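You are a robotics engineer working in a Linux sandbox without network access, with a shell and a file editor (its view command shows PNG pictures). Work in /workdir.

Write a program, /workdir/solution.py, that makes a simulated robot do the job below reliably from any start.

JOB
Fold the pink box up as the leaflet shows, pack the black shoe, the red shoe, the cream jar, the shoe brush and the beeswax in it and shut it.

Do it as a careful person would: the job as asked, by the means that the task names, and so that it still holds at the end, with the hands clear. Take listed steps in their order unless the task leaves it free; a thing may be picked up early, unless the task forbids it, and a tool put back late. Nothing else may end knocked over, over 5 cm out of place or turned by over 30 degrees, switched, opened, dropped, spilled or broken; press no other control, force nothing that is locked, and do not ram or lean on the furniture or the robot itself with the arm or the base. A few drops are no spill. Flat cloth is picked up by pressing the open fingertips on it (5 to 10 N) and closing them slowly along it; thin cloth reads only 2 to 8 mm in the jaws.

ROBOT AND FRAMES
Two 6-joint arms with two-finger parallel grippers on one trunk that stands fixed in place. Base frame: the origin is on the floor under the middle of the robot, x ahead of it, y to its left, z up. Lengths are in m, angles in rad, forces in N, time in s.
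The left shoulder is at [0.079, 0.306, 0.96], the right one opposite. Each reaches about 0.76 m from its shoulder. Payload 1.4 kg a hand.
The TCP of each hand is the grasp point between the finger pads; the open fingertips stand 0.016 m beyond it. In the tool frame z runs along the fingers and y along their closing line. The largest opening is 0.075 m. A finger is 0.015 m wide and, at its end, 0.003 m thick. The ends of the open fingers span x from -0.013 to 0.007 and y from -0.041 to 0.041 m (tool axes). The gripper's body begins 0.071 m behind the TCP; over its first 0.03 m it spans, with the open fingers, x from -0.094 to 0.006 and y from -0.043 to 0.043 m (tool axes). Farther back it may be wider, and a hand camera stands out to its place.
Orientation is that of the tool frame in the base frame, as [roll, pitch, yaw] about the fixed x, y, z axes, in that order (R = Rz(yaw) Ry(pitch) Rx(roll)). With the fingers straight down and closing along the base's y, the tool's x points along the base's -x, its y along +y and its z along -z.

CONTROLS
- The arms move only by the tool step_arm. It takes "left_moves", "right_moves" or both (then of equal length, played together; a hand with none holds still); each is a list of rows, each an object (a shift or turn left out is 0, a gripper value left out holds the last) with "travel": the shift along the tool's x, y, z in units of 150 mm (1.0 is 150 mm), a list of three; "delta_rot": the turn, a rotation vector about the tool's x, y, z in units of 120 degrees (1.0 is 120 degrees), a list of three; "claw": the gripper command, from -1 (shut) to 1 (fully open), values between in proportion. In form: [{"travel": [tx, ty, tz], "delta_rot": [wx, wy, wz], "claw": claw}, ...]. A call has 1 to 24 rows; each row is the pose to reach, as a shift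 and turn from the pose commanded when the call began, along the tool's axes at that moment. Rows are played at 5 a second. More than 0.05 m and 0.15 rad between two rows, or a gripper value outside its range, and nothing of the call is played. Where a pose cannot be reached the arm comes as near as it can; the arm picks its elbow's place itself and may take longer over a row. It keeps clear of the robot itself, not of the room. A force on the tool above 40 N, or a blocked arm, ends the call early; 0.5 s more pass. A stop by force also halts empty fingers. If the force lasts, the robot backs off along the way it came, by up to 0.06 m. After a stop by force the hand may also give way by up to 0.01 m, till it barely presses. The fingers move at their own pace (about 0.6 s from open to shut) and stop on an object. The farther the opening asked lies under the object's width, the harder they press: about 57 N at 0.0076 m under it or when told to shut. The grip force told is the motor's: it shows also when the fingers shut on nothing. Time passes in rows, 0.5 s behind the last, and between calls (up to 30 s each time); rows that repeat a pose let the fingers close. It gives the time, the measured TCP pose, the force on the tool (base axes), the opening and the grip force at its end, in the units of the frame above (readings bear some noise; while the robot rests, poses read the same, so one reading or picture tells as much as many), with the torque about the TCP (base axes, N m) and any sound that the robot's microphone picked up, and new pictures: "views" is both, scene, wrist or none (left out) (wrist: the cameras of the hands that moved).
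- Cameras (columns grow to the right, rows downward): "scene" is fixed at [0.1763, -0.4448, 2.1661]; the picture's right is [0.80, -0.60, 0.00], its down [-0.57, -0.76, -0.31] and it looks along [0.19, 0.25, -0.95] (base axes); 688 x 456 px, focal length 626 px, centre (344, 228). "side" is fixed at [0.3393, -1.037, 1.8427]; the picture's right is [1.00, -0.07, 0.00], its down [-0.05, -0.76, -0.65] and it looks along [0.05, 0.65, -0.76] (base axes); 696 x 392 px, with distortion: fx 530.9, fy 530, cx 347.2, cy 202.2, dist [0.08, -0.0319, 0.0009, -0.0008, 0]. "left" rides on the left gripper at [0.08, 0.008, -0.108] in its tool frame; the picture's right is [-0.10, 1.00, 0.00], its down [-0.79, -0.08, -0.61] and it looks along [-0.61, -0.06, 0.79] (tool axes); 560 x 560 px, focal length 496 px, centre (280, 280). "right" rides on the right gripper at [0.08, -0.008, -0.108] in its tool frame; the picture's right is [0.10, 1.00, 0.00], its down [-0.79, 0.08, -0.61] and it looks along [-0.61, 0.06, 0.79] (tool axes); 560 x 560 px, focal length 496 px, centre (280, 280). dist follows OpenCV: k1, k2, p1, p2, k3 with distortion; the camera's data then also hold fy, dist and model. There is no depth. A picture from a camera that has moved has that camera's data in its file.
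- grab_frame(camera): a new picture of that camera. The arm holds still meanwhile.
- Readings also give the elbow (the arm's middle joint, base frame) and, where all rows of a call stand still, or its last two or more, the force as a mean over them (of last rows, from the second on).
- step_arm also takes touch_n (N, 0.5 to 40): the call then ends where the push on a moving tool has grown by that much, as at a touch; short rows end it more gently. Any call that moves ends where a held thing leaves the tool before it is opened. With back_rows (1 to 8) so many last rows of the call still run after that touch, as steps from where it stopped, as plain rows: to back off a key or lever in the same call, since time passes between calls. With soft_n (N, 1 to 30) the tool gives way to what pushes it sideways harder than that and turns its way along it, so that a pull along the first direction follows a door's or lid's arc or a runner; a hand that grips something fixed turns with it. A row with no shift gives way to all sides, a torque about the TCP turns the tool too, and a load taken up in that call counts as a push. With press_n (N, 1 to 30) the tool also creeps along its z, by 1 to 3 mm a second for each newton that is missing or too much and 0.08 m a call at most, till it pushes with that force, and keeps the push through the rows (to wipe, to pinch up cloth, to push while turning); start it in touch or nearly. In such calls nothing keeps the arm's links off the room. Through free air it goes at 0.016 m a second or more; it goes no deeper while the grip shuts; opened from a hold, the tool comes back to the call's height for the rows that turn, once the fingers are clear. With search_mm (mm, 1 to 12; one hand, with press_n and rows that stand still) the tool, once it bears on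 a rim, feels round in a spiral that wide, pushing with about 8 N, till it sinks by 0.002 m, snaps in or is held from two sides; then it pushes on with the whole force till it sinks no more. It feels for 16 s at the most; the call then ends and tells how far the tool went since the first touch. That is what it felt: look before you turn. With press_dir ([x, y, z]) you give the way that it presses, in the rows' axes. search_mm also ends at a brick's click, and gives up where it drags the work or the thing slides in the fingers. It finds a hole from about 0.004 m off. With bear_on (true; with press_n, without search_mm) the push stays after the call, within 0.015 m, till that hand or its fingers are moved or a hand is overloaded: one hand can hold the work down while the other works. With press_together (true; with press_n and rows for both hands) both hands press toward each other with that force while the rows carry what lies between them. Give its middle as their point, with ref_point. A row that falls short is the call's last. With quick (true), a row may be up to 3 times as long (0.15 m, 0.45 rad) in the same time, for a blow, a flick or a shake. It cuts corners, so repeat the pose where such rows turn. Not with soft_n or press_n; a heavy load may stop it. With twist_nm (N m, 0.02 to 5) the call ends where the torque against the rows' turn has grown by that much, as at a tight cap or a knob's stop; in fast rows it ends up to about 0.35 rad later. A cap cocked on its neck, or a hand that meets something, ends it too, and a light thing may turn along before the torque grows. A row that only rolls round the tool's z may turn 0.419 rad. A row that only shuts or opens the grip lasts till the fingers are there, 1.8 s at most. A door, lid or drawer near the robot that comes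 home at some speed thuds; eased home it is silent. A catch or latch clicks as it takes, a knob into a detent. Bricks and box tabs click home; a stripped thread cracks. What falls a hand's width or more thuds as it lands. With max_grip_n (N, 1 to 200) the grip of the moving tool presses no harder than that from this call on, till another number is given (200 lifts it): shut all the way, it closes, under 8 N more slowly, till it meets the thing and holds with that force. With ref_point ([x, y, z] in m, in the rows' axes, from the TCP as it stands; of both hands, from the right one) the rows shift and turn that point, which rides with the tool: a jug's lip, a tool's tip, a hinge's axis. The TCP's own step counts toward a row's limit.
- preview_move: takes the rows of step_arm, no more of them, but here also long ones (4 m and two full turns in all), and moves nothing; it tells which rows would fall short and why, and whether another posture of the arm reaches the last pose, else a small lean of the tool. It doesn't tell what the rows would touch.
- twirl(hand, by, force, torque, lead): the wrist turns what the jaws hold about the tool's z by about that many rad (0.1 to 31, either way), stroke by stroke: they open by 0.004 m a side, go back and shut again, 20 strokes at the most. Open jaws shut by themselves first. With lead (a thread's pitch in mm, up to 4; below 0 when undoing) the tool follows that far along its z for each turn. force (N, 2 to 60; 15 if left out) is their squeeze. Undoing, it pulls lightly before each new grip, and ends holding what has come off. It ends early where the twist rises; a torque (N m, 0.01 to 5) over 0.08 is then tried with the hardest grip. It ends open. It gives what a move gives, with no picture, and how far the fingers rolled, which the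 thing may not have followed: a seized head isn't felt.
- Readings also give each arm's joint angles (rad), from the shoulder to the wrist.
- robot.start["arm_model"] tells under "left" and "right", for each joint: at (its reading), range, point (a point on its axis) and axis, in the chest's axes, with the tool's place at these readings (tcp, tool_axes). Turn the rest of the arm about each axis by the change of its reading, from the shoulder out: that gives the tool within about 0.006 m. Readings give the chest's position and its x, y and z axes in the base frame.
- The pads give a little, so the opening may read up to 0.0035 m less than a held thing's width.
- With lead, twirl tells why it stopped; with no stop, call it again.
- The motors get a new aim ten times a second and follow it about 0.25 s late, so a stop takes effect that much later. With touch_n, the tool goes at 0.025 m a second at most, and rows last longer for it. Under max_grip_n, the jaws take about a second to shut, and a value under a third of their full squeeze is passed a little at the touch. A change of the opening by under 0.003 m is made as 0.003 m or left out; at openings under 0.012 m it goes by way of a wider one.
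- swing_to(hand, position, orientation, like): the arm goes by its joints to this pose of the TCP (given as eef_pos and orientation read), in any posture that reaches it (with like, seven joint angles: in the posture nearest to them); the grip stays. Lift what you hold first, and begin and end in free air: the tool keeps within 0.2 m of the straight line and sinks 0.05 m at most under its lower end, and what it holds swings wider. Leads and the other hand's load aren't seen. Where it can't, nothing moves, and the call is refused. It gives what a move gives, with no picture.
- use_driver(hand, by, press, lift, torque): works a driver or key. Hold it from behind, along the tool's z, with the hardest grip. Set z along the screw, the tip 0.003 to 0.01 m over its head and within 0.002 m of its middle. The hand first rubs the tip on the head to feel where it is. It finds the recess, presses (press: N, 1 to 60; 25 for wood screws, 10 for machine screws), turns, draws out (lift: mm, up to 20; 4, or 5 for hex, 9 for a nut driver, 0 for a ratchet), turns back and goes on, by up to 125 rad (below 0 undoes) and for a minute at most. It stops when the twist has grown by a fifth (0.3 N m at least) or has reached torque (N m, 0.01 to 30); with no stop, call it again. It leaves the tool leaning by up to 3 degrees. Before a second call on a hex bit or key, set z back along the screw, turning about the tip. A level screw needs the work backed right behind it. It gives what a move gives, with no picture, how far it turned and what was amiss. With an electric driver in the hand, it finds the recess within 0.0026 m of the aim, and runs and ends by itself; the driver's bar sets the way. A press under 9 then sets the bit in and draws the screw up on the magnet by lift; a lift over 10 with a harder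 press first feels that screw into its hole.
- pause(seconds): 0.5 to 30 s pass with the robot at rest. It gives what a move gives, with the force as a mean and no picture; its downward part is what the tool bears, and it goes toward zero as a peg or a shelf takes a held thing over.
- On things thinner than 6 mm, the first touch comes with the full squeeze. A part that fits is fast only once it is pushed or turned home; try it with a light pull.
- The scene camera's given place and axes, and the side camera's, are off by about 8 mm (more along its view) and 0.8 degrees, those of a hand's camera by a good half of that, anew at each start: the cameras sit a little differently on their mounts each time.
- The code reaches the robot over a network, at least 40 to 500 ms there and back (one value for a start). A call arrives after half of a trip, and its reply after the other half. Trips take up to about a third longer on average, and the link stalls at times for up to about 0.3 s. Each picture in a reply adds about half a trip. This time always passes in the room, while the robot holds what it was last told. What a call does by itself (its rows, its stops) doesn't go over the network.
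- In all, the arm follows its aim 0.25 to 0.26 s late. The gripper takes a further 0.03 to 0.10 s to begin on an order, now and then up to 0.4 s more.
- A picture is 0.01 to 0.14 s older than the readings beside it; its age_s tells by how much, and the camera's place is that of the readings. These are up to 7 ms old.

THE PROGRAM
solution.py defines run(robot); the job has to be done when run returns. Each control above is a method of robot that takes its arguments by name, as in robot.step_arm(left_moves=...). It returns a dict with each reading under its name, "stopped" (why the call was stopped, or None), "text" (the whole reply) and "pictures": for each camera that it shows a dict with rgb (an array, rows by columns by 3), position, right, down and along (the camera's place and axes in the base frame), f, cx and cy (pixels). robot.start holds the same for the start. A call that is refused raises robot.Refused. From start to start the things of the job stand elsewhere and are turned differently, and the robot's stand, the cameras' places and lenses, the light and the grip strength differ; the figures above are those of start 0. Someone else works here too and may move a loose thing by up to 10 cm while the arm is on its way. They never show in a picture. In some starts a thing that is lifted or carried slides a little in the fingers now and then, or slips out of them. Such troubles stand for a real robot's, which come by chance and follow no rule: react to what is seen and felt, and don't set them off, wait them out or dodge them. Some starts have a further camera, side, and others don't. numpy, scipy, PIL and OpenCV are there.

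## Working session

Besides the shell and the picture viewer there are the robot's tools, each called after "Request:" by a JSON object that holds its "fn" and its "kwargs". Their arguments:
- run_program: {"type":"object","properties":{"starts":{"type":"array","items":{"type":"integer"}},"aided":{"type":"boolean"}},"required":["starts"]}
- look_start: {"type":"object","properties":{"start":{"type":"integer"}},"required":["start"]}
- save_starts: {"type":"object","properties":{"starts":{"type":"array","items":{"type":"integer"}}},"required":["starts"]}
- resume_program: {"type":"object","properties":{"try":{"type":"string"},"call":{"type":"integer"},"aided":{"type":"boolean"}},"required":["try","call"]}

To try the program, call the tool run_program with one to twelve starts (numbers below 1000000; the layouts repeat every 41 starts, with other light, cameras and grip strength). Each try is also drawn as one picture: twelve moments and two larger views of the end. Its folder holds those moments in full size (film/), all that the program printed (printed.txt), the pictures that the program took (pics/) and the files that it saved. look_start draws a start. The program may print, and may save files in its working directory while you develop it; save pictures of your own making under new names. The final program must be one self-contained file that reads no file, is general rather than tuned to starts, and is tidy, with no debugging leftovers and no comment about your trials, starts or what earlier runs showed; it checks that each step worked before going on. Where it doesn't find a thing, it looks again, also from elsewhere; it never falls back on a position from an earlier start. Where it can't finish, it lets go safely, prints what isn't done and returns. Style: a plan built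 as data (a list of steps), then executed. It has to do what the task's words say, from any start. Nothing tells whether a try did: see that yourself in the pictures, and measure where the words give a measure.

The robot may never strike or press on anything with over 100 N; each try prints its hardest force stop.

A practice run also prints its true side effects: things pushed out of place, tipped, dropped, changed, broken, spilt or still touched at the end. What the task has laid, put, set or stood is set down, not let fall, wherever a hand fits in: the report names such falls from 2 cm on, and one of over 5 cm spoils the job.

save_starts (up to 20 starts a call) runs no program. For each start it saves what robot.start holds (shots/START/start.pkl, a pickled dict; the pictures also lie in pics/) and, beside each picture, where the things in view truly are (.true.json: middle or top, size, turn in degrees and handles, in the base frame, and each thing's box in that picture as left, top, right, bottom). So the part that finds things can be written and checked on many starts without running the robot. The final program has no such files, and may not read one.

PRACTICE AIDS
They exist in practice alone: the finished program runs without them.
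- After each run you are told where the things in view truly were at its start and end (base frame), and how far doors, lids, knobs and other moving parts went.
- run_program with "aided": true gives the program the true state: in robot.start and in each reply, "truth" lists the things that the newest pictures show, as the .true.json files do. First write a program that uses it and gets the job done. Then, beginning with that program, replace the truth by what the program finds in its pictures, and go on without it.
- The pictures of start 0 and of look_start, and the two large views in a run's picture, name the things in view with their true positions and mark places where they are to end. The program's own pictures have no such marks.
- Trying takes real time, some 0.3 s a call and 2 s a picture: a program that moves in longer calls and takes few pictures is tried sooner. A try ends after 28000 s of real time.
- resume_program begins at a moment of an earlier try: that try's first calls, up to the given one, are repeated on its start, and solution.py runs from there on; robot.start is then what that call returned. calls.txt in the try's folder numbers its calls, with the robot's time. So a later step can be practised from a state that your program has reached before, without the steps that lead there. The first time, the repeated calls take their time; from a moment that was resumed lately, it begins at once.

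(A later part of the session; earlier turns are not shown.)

```bash
cd /workdir; cat src/j_shut.py
```

```text
# ---------------------------------------------------------------- shutting the lid

class Sweep(Way):
    """The fingers' slanted edges raise the lid and hook over its rim; then their tips press it down."""

    WALL, LID, TORQUE, GAP = 41.1, 128.1, 240.0, 50.0
    RAMP, HOOK = np.array([-24.0, 0, -8]), np.array([-45.0, 0, -31])

    def __init__(self, angles, phase):
        self.frame, self.rest, self.phase = crease_frame(angles, "back wall"), angles["back wall"] + angles["lid"], phase
        self.reach = 54.0

    def at(self, spot, x, z, lean, force):
        return Pose(self.frame @ shift(x, 0, z) @ ry(lean) @ rz(180) @ DOWN @ shift(*-spot), self.GAP,
                    self.frame[:3, :3] @ (force[0], 0, force[1]), spot)

    def behind(self, angle):
        """The lid and the back wall rise as one."""
        radius, spot = self.WALL + self.LID + 1, self.RAMP + (self.HOOK - self.RAMP) * np.clip((angle - 72) / 24, 0, 1)
        need = self.TORQUE / radius * np.clip((angle - self.rest) / 25, 0, 1)
        return self.at(spot, radius * cos(angle), radius * sin(angle), np.clip(95 - angle, 0, 45), (-need * sin(angle), need * cos(angle)))

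    def hooked(self, slope):
        """Pushing down the lid keeps the box from sliding."""
        need, along = self.TORQUE / self.LID, np.interp(slope, (50, 75), (2, 5))
        force = along * cos(slope) - need * sin(slope), -along * sin(slope) - need * cos(slope)
        return self.at(self.HOOK, -(self.LID + 1) * cos(slope), self.WALL + (self.LID + 1) * sin(slope), np.interp(slope, (38, 56), (-12, 0)), force)

    def on_lid(self, slope, lean=45, back=-0.3, down=4.5):
        off = CARD / 2 + FINGER_END * abs(sin(lean - slope))
        x, z = off * sin(slope) - self.reach * cos(slope), self.WALL + self.reach * sin(slope) + off * cos(slope)
        return self.at(np.array([0, 0, TIP]), x, z, lean, (back, -down))

    def feel_lid(self, lean=45):
        """The lid's slope, and how far along it the fingertips stand. They sink in a little as they press."""
        x, _, z = apply(inverse(self.frame) @ self.arm.tool(), (0, 0, TIP)) - (0, 0, self.WALL)
        off = CARD / 2 + FINGER_END * abs(sin(lean - bearing(-x, z))) - 0.19 * length(self.arm.push())
        return bearing(-x, z) - bearing(np.hypot(x, z), off), np.hypot(x, z)

    def outline(self):
        start = self.behind(self.rest - 10)
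        return [[Pose(shift(z=60) @ start.tool, self.GAP), start, self.behind(70), self.behind(98), self.hooked(78)],
                [self.hooked(56), self.hooked(36), self.on_lid(31, -12), self.on_lid(28, 15), self.on_lid(0, 0, 0, 13)],
                [self.on_lid(26), self.on_lid(8, 45, -4.5, 12)]][self.phase]


class Shoehorn(Finger):
    """The back of a finger folds the lid's flap in by its edge, and guides that down behind the front wall."""

    STAGES = ((23, 2, 65, 0.5), (23, -5, 58, 2.6), (23, -11, 53, 3.5), (22, -16, 50, 3.9))      # the lid's slope, x, z, push
    DESCENT = ((18, -16, 43, 3.9), (14, -15, 38, 3.7), (10, -14, 38, 3.2), (6, -13, 38, 3.0))

    def tip(self, x, z, push=0.0):
        return self.at(x + 2.7, z, 20, 60.0, (-push, 0), inner=True)

    def holds_flap(self):
        """Whether the finger is behind the front wall with the flap against it."""
        return -22 < self.place()[0] < -7.5 and self.push()[0] < -1.8

    def outline(self):
        return [self.tip(32, 95), self.tip(22, 66), self.tip(*self.STAGES[-1][1:]), self.tip(*self.DESCENT[1][1:])]


def shut_ways(angles, _):
    walls, frame = surface(angles, family("back wall") + FRONT), crease_frame(angles, "front wall")
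    horns = [Shoehorn(frame, sense, pitch) for sense in (1, -1) for pitch in (-30, -20, -10, 0, 10, 20)]
    helps = (Ways(front_pinches(-100, -70, 70, 100), surface({**angles, "back wall": 90, "lid": 12}, FRONT)), None,
             Ways(horns, surface({**angles, "back wall": 90, "lid": 77}, FRONT + ["lid", "lid flap"])))
    return [(Ways([Sweep(angles, phase)], walls), help) for phase, help in enumerate(helps)]


def lower_lid(cell, sweep, pinch):
    """Bring the lid up and over till its flap hangs just above the front wall."""
    arm, (top, start) = sweep.arm, sweep.outline()[:2]
    arm.move(top, top, top.toward(start, 0.5))
    arm.settle(1.5)
    arm.move(start, step=12)
    arm.move(*[sweep.behind(angle) for angle in np.linspace(sweep.rest - 6, 98, 18)], sweep.hooked(80), step=10)
    show("hooked", sweep)
    expect(sweep.arm.push()[2] < -2.5, "the fingers did not hook over the lid's rim")
    cell.world.set_angle("back wall", 90, 1)
    cell.world.set_angle("lid", 12, 3)
    let_go(pinch)
    park(cell, pinch.arm.hand)
    arm.move(*[sweep.hooked(slope) for slope in (74, 68, 62, 56, 52, 48, 44, 40, 36)], step=6)
    show(36, sweep)
    arm.move(*[sweep.on_lid(*stage) for stage in ((33, -12), (31, -12), (29, 0), (28, 15), (27, 30), (26, 45))], step=6)
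    show(26, sweep)
    cell.world.set_angle("lid", 64, 3)


def lead_lid(cell, sweep, horn, slope, x, z, push, within=2.0):
    """Bring the lid to a slope, with the force that this turns out to take, and the other hand to a place."""
    for _ in range(5):
        down = sweep.press + 0.7 * push
        cell.move({sweep.arm: [sweep.on_lid(slope, 45, -0.3 - max(0.75 * push, 0.38 * down - 1), down)],
                   horn.arm: [horn.tip(x, z, push)]}, step=4, turn=3)
        off = sweep.feel_lid()[0] - slope
        show(("A", slope, "%.1f %.1f" % (off, down)), sweep); show("   B", horn)  #D
        sweep.press = np.clip(sweep.press + np.clip(0.45 * off, -3, 3), 1.5, 18)
        if abs(off) < within:
            return True
    return False


def steer_flap_in(cell, sweep, horn):
    """One hand presses the lid down while the other holds its flap in. Tells whether that has gone inside."""
    sweep.reach, sweep.press = sweep.feel_lid()[1], 3.5
    lead_lid(cell, sweep, horn, 23, 22, 66, 0, within=1.5)
    horn.arm.settle()
    for stage in horn.STAGES:
        lead_lid(cell, sweep, horn, *stage)
    for more in (1, 2):
        if horn.place()[0] > -10:
            lead_lid(cell, sweep, horn, *np.add(horn.STAGES[-1], (0, 0, 0, more)))
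    inside = all(horn.holds_flap() and lead_lid(cell, sweep, horn, *stage, within=3.5) for stage in horn.DESCENT)
    x, z = horn.place()
    horn.arm.move(horn.tip(x - 2.7, z, 1.5), horn.tip(x + 2, max(z, 52)), horn.tip(32, 75), step=5)
    show(("out", inside), sweep)
    return inside


def press_home(sweep):
    """Press the lid right down and ease off. Tells whether it stays down."""
    arm = sweep.arm
    arm.move(sweep.on_lid(4, 20, 0, 12), sweep.on_lid(0, 0, 0, 13), sweep.on_lid(0, 0, 0, 13), step=4)
    show("home", sweep)
    arm.cell.call("pause", seconds=5)
    arm.move(sweep.on_lid(0, 0, 0, 0.1), sweep.on_lid(16, 0, 0, 0.1), step=3)
    arm.cell.call("pause", seconds=3)
    show("eased", sweep)
    return arm.push()[2] > -1.5


def tuck_flap(cell, sweep, horn):
    """The lid would spring open if it were let go, so it stays under the fingers till its flap is in and holds it."""
    for _ in range(4):
        with contextlib.suppress(Stuck, cell.robot.Refused):
            travel(horn.arm, horn.outline()[0])
            cell.world.set_angle("lid", 90 - sweep.feel_lid()[0], 3)
            with contextlib.suppress(Stuck):
                check_box(cell, [horn.arm.hand], sweep, horn)
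            print("  lid felt", sweep.feel_lid(), believed(cell.world), truebox())  #D
            if steer_flap_in(cell, sweep, horn):
                park(cell, horn.arm.hand)
                if press_home(sweep):
                    return sweep.arm.move(Pose(shift(z=50) @ sweep.arm.goal.tool), step=8)
        sweep.arm.astray = horn.arm.astray = 0.0
        sweep.arm.move(sweep.on_lid(25, 45, -1.5, 3), step=4)
    raise Stuck("the lid's flap would not go in")


def shut_lid(cell, _, sweep, pinch, *later):
    world, before, horn = cell.world, cell.world.box(), later[-1]
    take_places(cell, sweep, pinch)
    horn.follow(before, world.box())
    try:
        lower_lid(cell, sweep, pinch)
        tuck_flap(cell, sweep, horn)
        for crease, angle in (("back wall", 88), ("lid", 93), ("lid flap", 86)):
            world.set_angle(crease, angle, 1.5)
        park(cell)
        view = cell.look("scene")
        find_box(world, view)
        print("  lid covers %.2f" % world.card_share(view, "lid"))  #D
        expect(world.card_share(view, "lid") > 0.95, "the lid has come open again")
    except (Stuck, cell.robot.Refused):
        world.set_angle("back wall", 50, 12)
        world.set_angle("lid", 0.6 * world.angle("lid"), 20)
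        raise
```

```bash
cd /workdir; cat src/k_run.py
```

```text
# ---------------------------------------------------------------- the plan

EASY, POOR, PATIENCE = 12.5, 4.0, 8         # scores of ways, and setbacks that one stage may have


class Fold:
    """A step that turns a crease, and maybe others along with it, to some angle at least. It may need another step first."""

    def __init__(self, name, ways, act, least, after=None, along=()):
        self.name, self.ways, self.act, self.least, self.after, self.creases = name, ways, act, least, after, (name, *along)

    def done(self, cell):
        return min(map(cell.world.angle, self.creases)) >= self.least

    def ready(self, cell):
        return self.after is None or self.after.done(cell)

    def planner(self, cell):
        return functools.partial(arrange, cell, self.ways(cell.world.angles(), self.name))

    def perform(self, cell, ways):
        make_room(cell, Space(cell, [], [pose for way in ways for pose in way.outline()]))
        self.act(cell, self.name, *ways)
        survey(cell)
        expect(self.done(cell), f"the {self.name} did not stay folded")


class Pack:
    """A step that puts a thing into the box. One that lies out of easy reach is brought nearer first."""

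    def __init__(self, name):
        self.name = name

    def done(self, cell):
        return self.name in cell.packed

    def ready(self, cell):
        return self.name in cell.things

    def planner(self, cell):
        if not self.ready(cell):
            return lambda box, least: (least, [])
        transfers = Transfers(cell, self.name, cell.obstacles(self.name))
        inside = np.r_[surface(cell.world.angles()), cell.contents()]
        handy = transfers.easy or self.name in cell.put_aside
        nearer = functools.cache(lambda: ways_aside(cell, self.name, Space(cell, [])))

        def plan(box, least):
            score, ways = transfers.best(slots(cell, self.name, box)[0], np.r_[cell.fixtures, apply(box, inside)], least, 12)
            return (score, ways) if (score > EASY and not transfers.allowance) or handy or not nearer() else (EASY, nearer())

        return plan

    def perform(self, cell, ways):
        transfer(cell, self.name, *ways)
        survey(cell)


class Calibrate:
    """A step that gives an arm its bearings, and with it the camera over the table."""

    def __init__(self, hand):
        self.hand = hand

    def done(self, cell):
        return cell.arms[self.hand].calibrated

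    def perform(self, cell):
        survey(cell, surroundings=True)
        calibrate(cell, self.hand)
        survey(cell, surroundings=True)


def setbacks_at(cell, box):
    return sum((apart(box, other) < (35, 20)).all() for other in cell.setbacks)


def choose_station(cell, planners):
    """The pose of the box at which the open steps are easiest, allowing for what it takes to get it there."""
    here, points = cell.world.box(), surface(cell.world.angles(), lowest=0)[::2]
    things = [cKDTree(apply(pose, thing_points(name))) for name, pose in cell.things.items()]
    routes, best = Routes(cell), [-np.inf, None]

    def cost(box):
        way, overhang = apart(box, here), -cell.inside_table(apply(box, SLABS["base"])).min()
        in_the_way = sum(thing.query(apply(box, points), distance_upper_bound=30)[0].min() < 30 for thing in things)
        moving = 0.15 + way[0] / 1000 + way[1] / 300 + 0.1 * in_the_way
        lid_away = max(box[0, 1], 0)
        return moving * (box is not here) + max(overhang, 0) / 300 + 0.5 * lid_away + 0.15 * setbacks_at(cell, box) ** 2

    def consider(boxes):
        for its_cost, box in sorted(zip(map(cost, boxes), boxes), key=lambda option: option[0]):
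            worth, feasible = len(planners) - its_cost, False
            for step, planner in planners.items():
                if worth <= best[0]:
                    break
                score, ways = planner(box, POOR)
                worth -= 1 - min((score - POOR) / 12, 1) ** 2
                feasible |= bool(ways) and step.ready(cell)
            else:
                if feasible and worth > best[0] and (box is here or routes.to(box) is not None):
                    best[:] = worth, box

    def with_room(places):
        boxes = box_at(*places.T)
        return list(boxes[box_room(cell, boxes) > 15])

    consider([here] + with_room(grid(range(300, 501, 40), range(-120, 121, 60), range(-180, 180, 30))))
    for steps in ((20, 30, 15), (10, 15, 7.5)):
        if best[1] is not None and best[1] is not here:
            consider(with_room(place_of(best[1]) + grid(*[(-each, 0, each) for each in steps])))
    expect(best[1] is not None, "there is no place for the box at which the arms can go on")
    print("== station", place_of(best[1]), "%.2f" % best[0])  #D
    return best[1]


def in_turn(cell, steps):
    steps[0].perform(cell)


def easiest_first(cell, steps):
    """Do one of a stage's open steps, after moving the box if none is easy where it is."""
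    def best_here():
        options = [(*planner(cell.world.box(), 0.0), step) for step, planner in planners.items() if step.ready(cell)]
        return max(options, key=lambda option: min(option[0], EASY + 4), default=(0, [], None))

    planners, cell.station = {step: step.planner(cell) for step in steps}, cell.world.box()
    score, ways, step = best_here()
    if score < EASY or setbacks_at(cell, cell.station) > 1:
        cell.station = choose_station(cell, planners)
        bring_box(cell, cell.station)
        planners = {step: step.planner(cell) for step in steps}
        score, ways, step = best_here()
    expect(ways, "the arms cannot reach what is to be done")
    note(step, score, ways)  #D
    step.perform(cell, ways)


LIFTS = [Fold(f"{end} side", lift_side_ways, lift_side, 25) for end in ENDS]
PLAN = [
    ("calibrate the arms", in_turn, [Calibrate(hand) for hand in HANDS]),
    ("fold up the sides", easiest_first, LIFTS + [Fold(lift.name, bend_side_ways, bend_side, 72, after=lift) for lift in LIFTS]),
    ("fold the four ears in", easiest_first,
     [Fold(f"{end} {which} ear", ear_ways, turn_flap, 70) for which in ("front", "back") for end in ENDS]),
    ("fold the front wall up, over and into its slots", easiest_first, [Fold("front wall", roll_ways, roll_front, 75, along=["inner wall"])]),
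    ("raise the back wall with the lid", easiest_first, [Fold("back wall", raise_lid_ways, raise_lid, 20)]),
    ("fold the lid's wings in", easiest_first, [Fold(f"{end} wing", wing_ways, turn_flap, 75) for end in ENDS]),
    ("fold the lid's flap in", easiest_first, [Fold("lid flap", flap_ways, turn_flap, 45)]),
    ("pack the things", easiest_first, [Pack(name) for name in THINGS]),
    ("shut the lid", easiest_first, [Fold("lid", shut_ways, shut_lid, 80, along=["back wall"])]),
]


def finish(cell, advance, steps):
    """Work at a stage till all its steps are seen to be done, or patience runs out. Tells which."""
    cell.setbacks, troubles = [], (Stuck, cell.robot.Refused)
    for _ in range(len(steps) + PATIENCE):
        if all(step.done(cell) for step in steps):
            break
        try:
            advance(cell, [step for step in steps if not step.done(cell)])
        except troubles as trouble:
            print("Setback:", trouble)
            cell.setbacks.append(cell.station)
            withdraw(cell)
            with contextlib.suppress(*troubles):
                survey(cell)
    return all(step.done(cell) for step in steps)


def run(robot):
    cell = Cell(robot)
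    cell = begin(robot)  #D
    for index, (title, advance, steps) in enumerate(PLAN):
        if skip(cell, index, title): continue  #D
        if not finish(cell, advance, steps):
            withdraw(cell)
            print("Not done:", "; ".join(stage[0] for stage in PLAN[index:]))
            return
    print("The box is folded, packed and shut.")
```

```bash
cd /workdir; grep -n "('A'\|   B \|('out'\|home\|eased\|lid felt\|lid covers\|Setback\|survey" runs/106_start85/log.txt | tail -90 | cut -c1-170 | head -75
```

```text
651:  985    B tip [ 0.4 63.5] P [0.4 0.3 0.6] g60.1/0 FL90 BL89 BR90 FW90 WT74 IW105 BW87 LID96 FLAP84
652:  986 ('A', 23, '-2.5 1.9') miss [-1.2  0.2 -2.3] P [ 0.5  0.1 -0.9] g49.5/0 FL90 BL89 BR90 FW90 WT74 IW105 BW87 LID96 FLAP84
653:  986    B tip [ 0.4 63.5] P [0.5 0.3 0.6] g60.1/0 FL90 BL89 BR90 FW90 WT74 IW105 BW87 LID96 FLAP84
654:  987 ('A', 23, '-3.9 3.3') miss [-3.2  4.  -2.3] P [ 0.7  0.5 -1.3] g49.5/0 FL90 FR90 BR90 FW90 WT74 IW105 BW87 LID96 FLAP84
655:  987    B tip [-19.3  60.1] P [ 0.3 -0.3  0.4] g60.1/0 FL90 FR90 BR90 FW90 WT74 IW105 BW87 LID96 FLAP84
656:  988 ('A', 23, '-3.9 3.3') miss [-3.2  4.1 -2.3] P [ 0.7  0.4 -1.3] g49.5/0 FL90 FR90 BR90 FW90 WT74 IW105 BW87 LID96 FLAP84
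657:  988    B tip [-19.4  59.7] P [ 0.4 -0.2  0.5] g60.1/0 FL90 FR90 BR90 FW90 WT74 IW105 BW87 LID96 FLAP84
658:  989 ('A', 23, '-3.9 3.3') miss [-3.2  4.1 -2.3] P [ 0.7  0.4 -1.3] g49.5/0 FL90 FR90 BR90 FW90 WT74 IW105 BW87 LID96 FLAP84
659:  989    B tip [-19.4  59.7] P [ 0.4 -0.2  0.5] g60.1/0 FL90 FR90 BR90 FW90 WT74 IW105 BW87 LID96 FLAP84
660:  990 ('A', 23, '-3.9 3.3') miss [-3.2  4.1 -2.3] P [ 0.7  0.4 -1.3] g49.5/0 FL90 FR90 BR90 FW90 WT74 IW105 BW87 LID96 FLAP84
661:  990    B tip [-19.4  59.7] P [ 0.4 -0.2  0.5] g60.1/0 FL90 FR90 BR90 FW90 WT74 IW105 BW87 LID96 FLAP84
662:  991 ('A', 23, '-3.9 3.3') miss [-3.2  4.1 -2.3] P [ 0.7  0.4 -1.3] g49.5/0 FL90 FR90 BR90 FW90 WT74 IW105 BW87 LID96 FLAP84
663:  991    B tip [-19.4  59.7] P [ 0.4 -0.2  0.5] g60.1/0 FL90 FR90 BR90 FW90 WT74 IW105 BW87 LID96 FLAP84
664:  992 ('A', 23, '-4.7 3.9') miss [-3.   5.1 -2.4] P [ 0.6  0.6 -1.3] g49.5/0 FL90 FR90 BR90 FW90 WT74 IW105 BW87 LID96 FLAP84
665:  992    B tip [-30.1  57.1] P [ 0.1 -0.3  0.2] g60.1/0 FL90 FR90 BR90 FW90 WT74 IW105 BW87 LID96 FLAP84
666:  993 ('A', 23, '-4.7 3.9') miss [-3.   5.1 -2.4] P [ 0.6  0.6 -1.3] g49.5/0 FL90 FR90 BR90 FW90 WT74 IW105 BW87 LID96 FLAP84
667:  993    B tip [-30.7  56.7] P [ 0.2 -0.2  0.4] g60.1/0 FL90 FR90 BR90 FW90 WT74 IW105 BW87 LID96 FLAP84
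668:  994 ('A', 23, '-4.8 3.9') miss [-2.9  5.2 -2.4] P [ 0.6  0.5 -1.3] g49.5/0 FL90 FR90 BR90 FW90 WT74 IW105 BW87 LID96 FLAP84
669:  994    B tip [-30.7  56.7] P [ 0.2 -0.2  0.4] g60.1/0 FL90 FR90 BR90 FW90 WT74 IW105 BW87 LID96 FLAP84
670:  995 ('A', 23, '-4.8 3.9') miss [-2.9  5.2 -2.4] P [ 0.6  0.5 -1.3] g49.5/0 FL90 FR90 BR90 FW90 WT74 IW105 BW87 LID96 FLAP84
671:  995    B tip [-30.9  56.7] P [ 0.2 -0.2  0.5] g60.1/0 FL90 FR90 BR90 FW90 WT74 IW105 BW87 LID96 FLAP84
672:  996 ('A', 23, '-4.8 3.9') miss [-2.9  5.2 -2.4] P [ 0.6  0.5 -1.3] g49.5/0 FL90 FR90 BR90 FW90 WT74 IW105 BW87 LID96 FLAP84
673:  996    B tip [-30.9  56.7] P [ 0.2 -0.2  0.5] g60.1/0 FL90 FR90 BR90 FW90 WT74 IW105 BW87 LID96 FLAP84
674:  997 ('A', 22, '-6.4 4.2') miss [-3.3  5.9 -3.2] P [ 0.4  0.3 -0.7] g49.5/0 FL90 FR90 BR90 FW90 WT74 IW105 BW87 LID96 FLAP84
675:  997    B tip [-38.3  55.8] P [ 0.2 -0.2  0.1] g60.1/0 FL90 FR90 BR90 FW90 WT74 IW105 BW87 LID96 FLAP84
676:  998 ('A', 22, '-6.4 4.2') miss [-3.3  5.9 -3.2] P [ 0.4  0.3 -0.7] g49.5/0 FL90 FR90 BR90 FW90 WT74 IW105 BW87 LID96 FLAP84
677:  998    B tip [-39.2  56.1] P [ 0.3 -0.3  0.1] g60.1/0 FL90 FR90 BR90 FW90 WT74 IW105 BW87 LID96 FLAP84
678:  999 ('A', 22, '-6.4 4.2') miss [-3.3  5.9 -3.2] P [ 0.4  0.3 -0.7] g49.5/0 FL90 FR90 BR90 FW90 WT74 IW105 BW87 LID96 FLAP84
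679:  999    B tip [-39.2  56.1] P [ 0.3 -0.3  0.1] g60.1/0 FL90 FR90 BR90 FW90 WT74 IW105 BW87 LID96 FLAP84
680:  1000 ('A', 22, '-6.4 4.2') miss [-3.3  5.9 -3.2] P [ 0.4  0.3 -0.7] g49.5/0 FL90 FR90 BR90 FW90 WT74 IW105 BW87 LID96 FLAP84
681:  1000    B tip [-39.2  56.1] P [ 0.3 -0.3  0.1] g60.1/0 FL90 FR90 BR90 FW90 WT74 IW105 BW87 LID96 FLAP84
682:  1001 ('A', 22, '-6.5 4.2') miss [-3.3  6.  -3.2] P [ 0.4  0.3 -0.7] g49.5/0 FL90 FR90 BR90 FW90 WT74 IW105 BW87 LID96 FLAP84
683:  1001    B tip [-39.3  56. ] P [ 0.3 -0.3  0.2] g60.1/0 FL90 FR90 BR90 FW90 WT74 IW105 BW87 LID96 FLAP84
684:  1002 ('out', False) miss [-3.2  6.1 -3.1] P [ 0.5  0.4 -0.8] g49.5/0 FL90 BL89 BR90 FW90 WT74 IW105 BW87 LID96 FLAP84
688:  lid felt (np.float64(18.97235330276364), np.float64(30.057748236953298)) SL92 SR93 FL86 FR86 BL92 BR91 FW90 WT80 IW100 BW90 LID71 WL94 WR92 FLAP71 429 -129 z741 yaw
689:  1007 ('A', 23, '-19.1 3.5') miss [-9.2 -3.1 -9.4] P [ 0.3  0.2 -0.6] g49.5/0 FL90 BL89 BR90 FW90 WT74 IW105 BW87 LID96 FLAP84
690:  1007    B tip [53.5 59.2] P [-0.3 -0.4 -0.4] g60.1/0 FL90 BL89 BR90 FW90 WT74 IW105 BW87 LID96 FLAP84
691:  1008 ('A', 23, '-1.1 1.5') miss [-2.5 -2.5 -2.9] P [ 0.8  0.5 -1.5] g49.5/0 FL90 BL89 BR90 FW90 WT74 IW105 BW87 LID96 FLAP84
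692:  1008    B tip [53.5 59.2] P [-0.3 -0.4 -0.4] g60.1/0 FL90 BL89 BR90 FW90 WT74 IW105 BW87 LID96 FLAP84
693:  1013 ('A', 23, '0.6 1.9') miss [-2.6 -0.7 -1.7] P [ 0.9  0.8 -2.1] g49.5/0 FL90 BL89 BR90 FW90 WT74 IW105 BW87 LID96 FLAP84
694:  1013    B tip [-0.2 59.5] P [1.  0.8 1.7] g60.1/0 FL90 BL89 BR90 FW90 WT74 IW105 BW87 LID96 FLAP84
695:  1014 ('A', 23, '-8.0 3.6') miss [-3.7  3.1 -4.2] P [ 0.5 -0.  -0.8] g49.5/0 FL90 FR90 BR90 FW90 WT74 IW105 BW87 LID96 FLAP84
696:  1014    B tip [-21.8  61. ] P [0.5 0.2 0.7] g60.1/0 FL90 FR90 BR90 FW90 WT74 IW105 BW87 LID96 FLAP84
697:  1015 ('A', 23, '-7.9 3.3') miss [-3.   3.9 -3.8] P [ 0.2 -0.3 -0.2] g49.5/0 FL90 FR90 BR90 FW90 WT74 IW105 BW87 LID96 FLAP84
698:  1015    B tip [-21.6  60.5] P [0.6 0.3 0.8] g60.1/0 FL90 FR90 BR90 FW90 WT74 IW105 BW87 LID96 FLAP84
699:  1016 ('A', 23, '-7.9 3.3') miss [-3.   3.9 -3.8] P [ 0.2 -0.3 -0.2] g49.5/0 FL90 FR90 BR90 FW90 WT74 IW105 BW87 LID96 FLAP84
700:  1016    B tip [-21.7  58.2] P [1.2 0.8 1.3] g60.1/0 FL90 FR90 BR90 FW90 WT74 IW105 BW87 LID96 FLAP84
701:  1017 ('A', 23, '-7.9 3.3') miss [-3.   4.  -3.8] P [ 0.2 -0.3 -0.1] g49.5/0 FL90 FR90 BR90 FW90 WT74 IW105 BW87 LID96 FLAP84
702:  1017    B tip [-21.7  58.1] P [1.2 0.9 1.3] g60.1/0 FL90 FR90 BR90 FW90 WT74 IW105 BW87 LID96 FLAP84
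703:  1018 ('A', 23, '-7.9 3.3') miss [-3.   4.  -3.8] P [ 0.2 -0.3 -0.1] g49.5/0 FL90 FR90 BR90 FW90 WT74 IW105 BW87 LID96 FLAP84
704:  1018    B tip [-21.7  58.1] P [1.2 0.9 1.3] g60.1/0 FL90 FR90 BR90 FW90 WT74 IW105 BW87 LID96 FLAP84
705:  1019 ('A', 23, '-7.7 3.9') miss [-1.7  5.5 -3.2] P [-0.1 -0.5  0. ] g49.5/0 FL90 FR90 BR90 FW90 WT74 IW105 BW87 LID96 FLAP84
706:  1019    B tip [-33.5  56.5] P [1.  0.5 0.9] g60.1/0 FL90 FR90 BR90 FW90 WT74 IW105 BW87 LID96 FLAP84
707:  1020 ('A', 23, '-7.8 3.9') miss [-1.7  5.3 -3.3] P [-0.1 -0.5  0.1] g49.5/0 FL90 FR90 BR90 FW90 WT74 IW105 BW87 LID96 FLAP84
708:  1020    B tip [-33.2  56. ] P [1.  0.6 0.9] g60.1/0 FL90 FR90 BR90 FW90 WT74 IW105 BW87 LID96 FLAP84
709:  1021 ('A', 23, '-8.0 3.9') miss [-1.7  5.3 -3.4] P [-0.2 -0.6  0.1] g49.5/0 FL90 FR90 BR90 FW90 WT74 IW105 BW87 LID96 FLAP84
710:  1021    B tip [-33.2  56. ] P [1.  0.6 0.9] g60.1/0 FL90 FR90 BR90 FW90 WT74 IW105 BW87 LID96 FLAP84
711:  1022 ('A', 23, '-8.0 3.9') miss [-1.8  5.3 -3.4] P [-0.2 -0.6  0.1] g49.5/0 FL90 FR90 BR90 FW90 WT74 IW105 BW87 LID96 FLAP84
712:  1022    B tip [-33.2  56. ] P [1.  0.6 0.9] g60.1/0 FL90 FR90 BR90 FW90 WT74 IW105 BW87 LID96 FLAP84
713:  1023 ('A', 23, '-8.0 3.9') miss [-1.8  5.3 -3.4] P [-0.2 -0.6  0.1] g49.5/0 FL90 FR90 BR90 FW90 WT74 IW105 BW87 LID96 FLAP84
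714:  1023    B tip [-32.9  55.8] P [1.1 0.6 1. ] g60.1/0 FL90 FR90 BR90 FW90 WT74 IW105 BW87 LID96 FLAP84
715:  1024 ('A', 22, '-9.1 4.2') miss [-1.8  5.9 -3.9] P [-0.4 -0.8  0.6] g49.5/0 FL90 FR90 BR90 FW90 WT74 IW105 BW87 LID96 FLAP84
716:  1024    B tip [-40.   54.4] P [0.9 0.7 0.9] g60.1/0 FL90 FR90 BR90 FW90 WT74 IW105 BW87 LID96 FLAP84
717:  1025 ('A', 22, '-8.9 4.2') miss [-1.9  5.9 -3.8] P [-0.3 -0.7  0.5] g49.5/0 FL90 FR90 BR90 FW90 WT74 IW105 BW87 LID96 FLAP84
718:  1025    B tip [-39.9  54.6] P [1.  0.7 0.7] g60.1/0 FL90 FR90 BR90 FW90 WT74 IW105 BW87 LID96 FLAP84
719:  1026 ('A', 22, '-8.9 4.2') miss [-1.9  5.9 -3.8] P [-0.3 -0.7  0.5] g49.5/0 FL90 FR90 BR90 FW90 WT74 IW105 BW87 LID96 FLAP84
720:  1026    B tip [-40.   54.6] P [1.  0.7 0.7] g60.1/0 FL90 FR90 BR90 FW90 WT74 IW105 BW87 LID96 FLAP84
721:  1027 ('A', 22, '-8.9 4.2') miss [-1.9  5.9 -3.8] P [-0.3 -0.7  0.5] g49.5/0 FL90 FR90 BR90 FW90 WT74 IW105 BW87 LID96 FLAP84
722:  1027    B tip [-40.   54.6] P [1.  0.7 0.7] g60.1/0 FL90 FR90 BR90 FW90 WT74 IW105 BW87 LID96 FLAP84
723:  1028 ('A', 22, '-9.1 4.2') miss [-1.9  5.9 -3.9] P [-0.4 -0.8  0.6] g49.5/0 FL90 FR90 BR90 FW90 WT74 IW105 BW87 LID96 FLAP84
724:  1028    B tip [-40.   54.6] P [0.9 0.6 0.7] g60.1/0 FL90 FR90 BR90 FW90 WT74 IW105 BW87 LID96 FLAP84
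725:  1029 ('out', False) miss [-1.9  6.  -3.9] P [-0.4 -0.8  0.6] g49.5/0 FL90 BL89 BR90 FW90 WT74 IW105 BW87 LID96 FLAP84
726:Setback: the lid's flap would not go in
728:  survey [ 433.4 -126.7  150.2] SL92 SR93 FL86 FR86 BL92 BR91 FW90 WT80 IW100 BW95 LID77 WL94 WR92 FLAP76 | 429 -129 z741 yaw150 t0  missing [] red[9 5] cre[ 4 -1] bl
730:Setback: there is no place for the box at which the arms can go on
```

```bash
cd /workdir; cat > tk.sh <<'E'
#!/bin/bash
# tk.sh RUN START: the first tuck attempt, compact
awk '/lid felt/{n++} n==1' runs/$1_start$2/log.txt | grep "('A'\|   B \|('out'\|home\|eased\|lid covers\|Setback" | sed -E 's/ (FL|FR|BL|BR|FW|WT|IW|SL|SR)-?[0-9]+//g; s/ g[0-9.]+\/[0-9]+//' | awk '/\(.A.,/{a=$0; next} /   B /{sub(/ BW.*/,"",a); sub(/miss.*P/,"P",a); $1=""; print a, $0; next} {print}' | cut -c1-170 | head -${3:-30}
E
chmod +x tk.sh; for s in 85 97 109; do echo "## $s"; ./tk.sh 106 $s 22; done
```

```text
## 85
  922 ('A', 23, '0.5 3.5') P [ 0.8  1.  -3.6]  B tip [53.9 57.9] P [ 0. 0.1 -0. ] BW91 LID68 WR87 FLAP67
  923 ('A', 23, '0.6 4.1') P [ 0.6  0.7 -4.1]  B tip [ 3.6 62.1] P [0.1 0.5 0.8] BW91 LID68 FLAP68
  924 ('A', 23, '-0.4 5.8') P [ 1.   1.4 -5.1]  B tip [-4.2 55.1] P [-2. 0.3 0.8] BW91 LID68 FLAP84
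  925 ('A', 23, '-0.4 6.3') P [ 1.4  2.1 -5.6]  B tip [-10.5 52. ] P [-2.8 0.4 0.4] BW91 LID68 FLAP95
  926 ('A', 22, '1.0 6.4') P [ 1.9  2.6 -6.5]  B tip [-17.8 50.8] P [-3.2 0.1 0.2] BW91 LID68 FLAP108
  927 ('A', 18, '0.7 6.9') P [ 1.8  2.6 -6.8]  B tip [-17.8 41.8] P [-3. 0.1 0.6] BW91 LID72 FLAP109
  928 ('A', 14, '1.4 7.1') P [ 2.   2.7 -7.4]  B tip [-16.6 33.3] P [-2.3 0.7 1.6] BW91 LID76 FLAP109
  929 ('A', 10, '5.2 7.4') P [ 2.5  3.4 -9.7]  B tip [-15.1 31.3] P [-1.6 1.3 2.2] BW91 LID77 FLAP106
  930 ('A', 10, '5.4 9.7') P [  2.3   3.5 -11.8]  B tip [-15. 31.5] P [-1.7 1.2 2.1] BW91 LID77 FLAP107
  931 ('A', 10, '5.3 12.1') P [  2.7   4.2 -14. ]  B tip [-14.9 31.4] P [-1.7 1.2 2.1] BW91 LID77 FLAP107
  932 ('A', 10, '4.9 14.5') P [  2.6   4.5 -15.7]  B tip [-14.8 31.3] P [-1.7 1.3 2.2] BW91 LID78 FLAP107
  933 ('A', 10, '5.0 16.7') P [  2.9   5.2 -17.9]  B tip [-14.7 31.2] P [-1.8 1.2 2.2] BW91 LID78 FLAP107
  934 ('out', False) miss [-5.   4.8 -9.8] P [-0.9  0.4 -8.9] BW87 LID96 WR87 FLAP84
## 97
  787 ('A', 23, '1.0 3.5') P [ 0.4 -1.3 -3.7]  B tip [52.9 55.5] P [-0. 0.1 0.2] BW91 LID67 WL87 FLAP67
  791 ('A', 23, '0.1 4.3') P [ 0.2 -0.5 -3.8]  B tip [ 5.6 63.8] P [-0.4 -0.3 0.8] BW91 LID68 FLAP69
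  792 ('A', 23, '-0.2 5.8') P [ 0.3 -1.3 -4.8]  B tip [-3.5 57.8] P [-2.1 -0.1 0.7] BW91 LID67 FLAP88
  793 ('A', 23, '-0.3 6.4') P [ 0.3 -1.9 -5.2]  B tip [-11.3 54.2] P [-2.8 -0. 0.4] BW90 LID68 FLAP103
  794 ('A', 22, '0.4 6.5') P [ 0.4 -2.6 -5.8]  B tip [-15.9 51.2] P [-3.2 0.1 0.1] BW90 LID69 FLAP112
  795 ('A', 18, '0.6 6.7') P [ 0.5 -2.7 -6.1]  B tip [-16. 44.2] P [-3. 0. 0.2] BW90 LID72 FLAP113
  796 ('A', 14, '1.8 6.8') P [ 0.5 -3.2 -6.9]  B tip [-14.1 37.8] P [-2.5 -0.2 1.1] BW91 LID75 FLAP111
  797 ('A', 10, '5.4 7.3') P [ 0.9 -4.5 -9.4]  B tip [-10.7 35.6] P [-2.2 -0.2 1.7] BW91 LID76 FLAP104
  798 ('A', 10, '5.7 9.7') P [  0.9  -4.7 -11.7]  B tip [-10.6 35.7] P [-2.3 -0.2 1.6] BW91 LID76 FLAP104
  799 ('A', 10, '5.5 12.3') P [  0.9  -5.1 -13.8]  B tip [-10.5 35.6] P [-2.3 -0.2 1.6] BW91 LID76 FLAP104
  800 ('A', 10, '2.2 14.7') P [  0.6  -4.2 -14.1]  B tip [-10.5 35.6] P [-2.3 -0.2 1.6] BW90 LID80 FLAP106
  801 ('A', 6, '4.4 15.6') P [  0.7  -5.5 -16. ]  B tip [-9.8 35.7] P [-2. -0.2 1.7] BW91 LID82 FLAP106
  802 ('A', 6, '4.7 17.6') P [  0.9  -6.3 -18. ]  B tip [-10.1 35.5] P [-1.9 -0.2 2. ] BW91 LID82 FLAP106
  803 ('A', 6, '4.3 19.7') P [  0.8  -6.5 -19.4]  B tip [-10. 35.5] P [-1.9 -0.2 2. ] BW91 LID82 FLAP106
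  804 ('A', 6, '4.6 20.1') P [  0.8  -6.7 -19.9]  B tip [-9.9 35.5] P [-2. -0.2 2. ] BW91 LID82 FLAP106
  805 ('A', 6, '4.5 20.1') P [  0.8  -6.7 -19.9]  B tip [-9.9 35.5] P [-2. -0.2 2. ] BW91 LID82 FLAP106
  806 ('out', False) miss [-7.1 -3.9 -7.3] P [ -0.2  -1.  -12.5] BW87 LID96 WL87 FLAP84
## 109
  835 ('A', 23, '1.1 3.5') P [ 0.2 -1.3 -3.9]  B tip [52.4 55.3] P [0.2 0. 0.4] BW91 LID67 FLAP68
  836 ('A', 23, '-0.7 4.3') P [-0.2 -0.5 -3.5]  B tip [ 4.5 65.4] P [-0.4 -0.2 -0.1] BW91 LID69 FLAP68
  837 ('A', 23, '-3.1 5.5') P [-0.4 -0.6 -3.3]  B tip [-5. 59.3] P [-2.1 0.2 -0. ] BW90 LID72 FLAP88
  838 ('A', 23, '-2.2 4.1') P [ 0.2 -1.7 -2.9]  B tip [-5.3 59.4] P [-2. 0.2 0. ] BW90 LID72 FLAP88
  839 ('A', 23, '-2.2 3.3') P [ 0.  -1.6 -2. ]  B tip [-5.3 59.4] P [-2. 0.2 0. ] BW90 LID72 FLAP88
  840 ('A', 23, '-2.4 3.3') P [ 0.1 -1.6 -2. ]  B tip [-5.4 59.4] P [-1.9 0.2 0. ] BW90 LID72 FLAP88
  841 ('A', 23, '-2.3 3.3') P [ 0.1 -1.6 -2. ]  B tip [-5.4 59.4] P [-1.9 0.2 0. ] BW90 LID72 FLAP88
  842 ('A', 23, '-2.8 3.9') P [-0.  -2.  -2.3]  B tip [-11.3 55.4] P [-3.3 0.3 -0.6] BW88 LID75 FLAP100
  843 ('A', 23, '-2.7 3.9') P [-0.  -2.1 -2.4]  B tip [-11.2 55.2] P [-3.2 0.3 -0.5] BW87 LID75 FLAP100
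  844 ('A', 23, '-2.7 3.9') P [-0.  -2.1 -2.4]  B tip [-11.3 55.2] P [-3.2 0.2 -0.4] BW87 LID75 FLAP100
  845 ('A', 23, '-2.7 3.9') P [-0.  -2.1 -2.4]  B tip [-11.4 55.2] P [-3.1 0.2 -0.4] BW87 LID75 FLAP100
  846 ('A', 23, '-2.7 3.9') P [-0.  -2.1 -2.4]  B tip [-11.4 55.2] P [-3.1 0.2 -0.4] BW87 LID75 FLAP100
  847 ('A', 22, '-2.0 4.2') P [-0.  -2.7 -3. ]  B tip [-15.2 52.7] P [-4.1 0.2 -0.9] BW86 LID78 FLAP106
  848 ('A', 22, '-2.0 4.2') P [-0.  -2.7 -3. ]  B tip [-15.2 52.6] P [-4. 0.2 -0.9] BW86 LID78 FLAP106
  849 ('A', 18, '-0.8 4.2') P [-0.  -2.9 -3.6]  B tip [-15.4 45.2] P [-3.9 0.1 -0.5] BW85 LID82 FLAP106
  850 ('A', 14, '-0.3 4.1') P [ 0.1 -2.9 -3.8]  B tip [-14.9 39.1] P [-3.2 0.1 0.2] BW86 LID84 FLAP106
  851 ('A', 10, '3.7 3.7') P [ 0.5 -3.8 -5.3]  B tip [-14. 38.6] P [-2.3 0.1 0.4] BW87 LID83 FLAP106
  852 ('A', 10, '3.5 5.4') P [ 0.2 -3.3 -6.5]  B tip [-13.9 38.5] P [-2.4 0.1 0.4] BW88 LID82 FLAP106
  853 ('A', 10, '3.9 7.0') P [ 0.2 -3.4 -8.2]  B tip [-13.8 38.4] P [-2.4 0.1 0.4] BW88 LID82 FLAP106
  854 ('A', 10, '4.0 8.7') P [ 0.1 -3.2 -9.7]  B tip [-13.8 38.4] P [-2.4 0.1 0.4] BW88 LID82 FLAP106
  855 ('A', 10, '4.0 10.5') P [ -0.   -3.7 -11.3]  B tip [-13.7 38.4] P [-2.4 0.1 0.3] BW88 LID82 FLAP107
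  856 ('out', False) miss [-3.5  0.2 -7.8] P [-0.9 -0.2 -5.6] BW87 LID95 WL87 FLAP84
```

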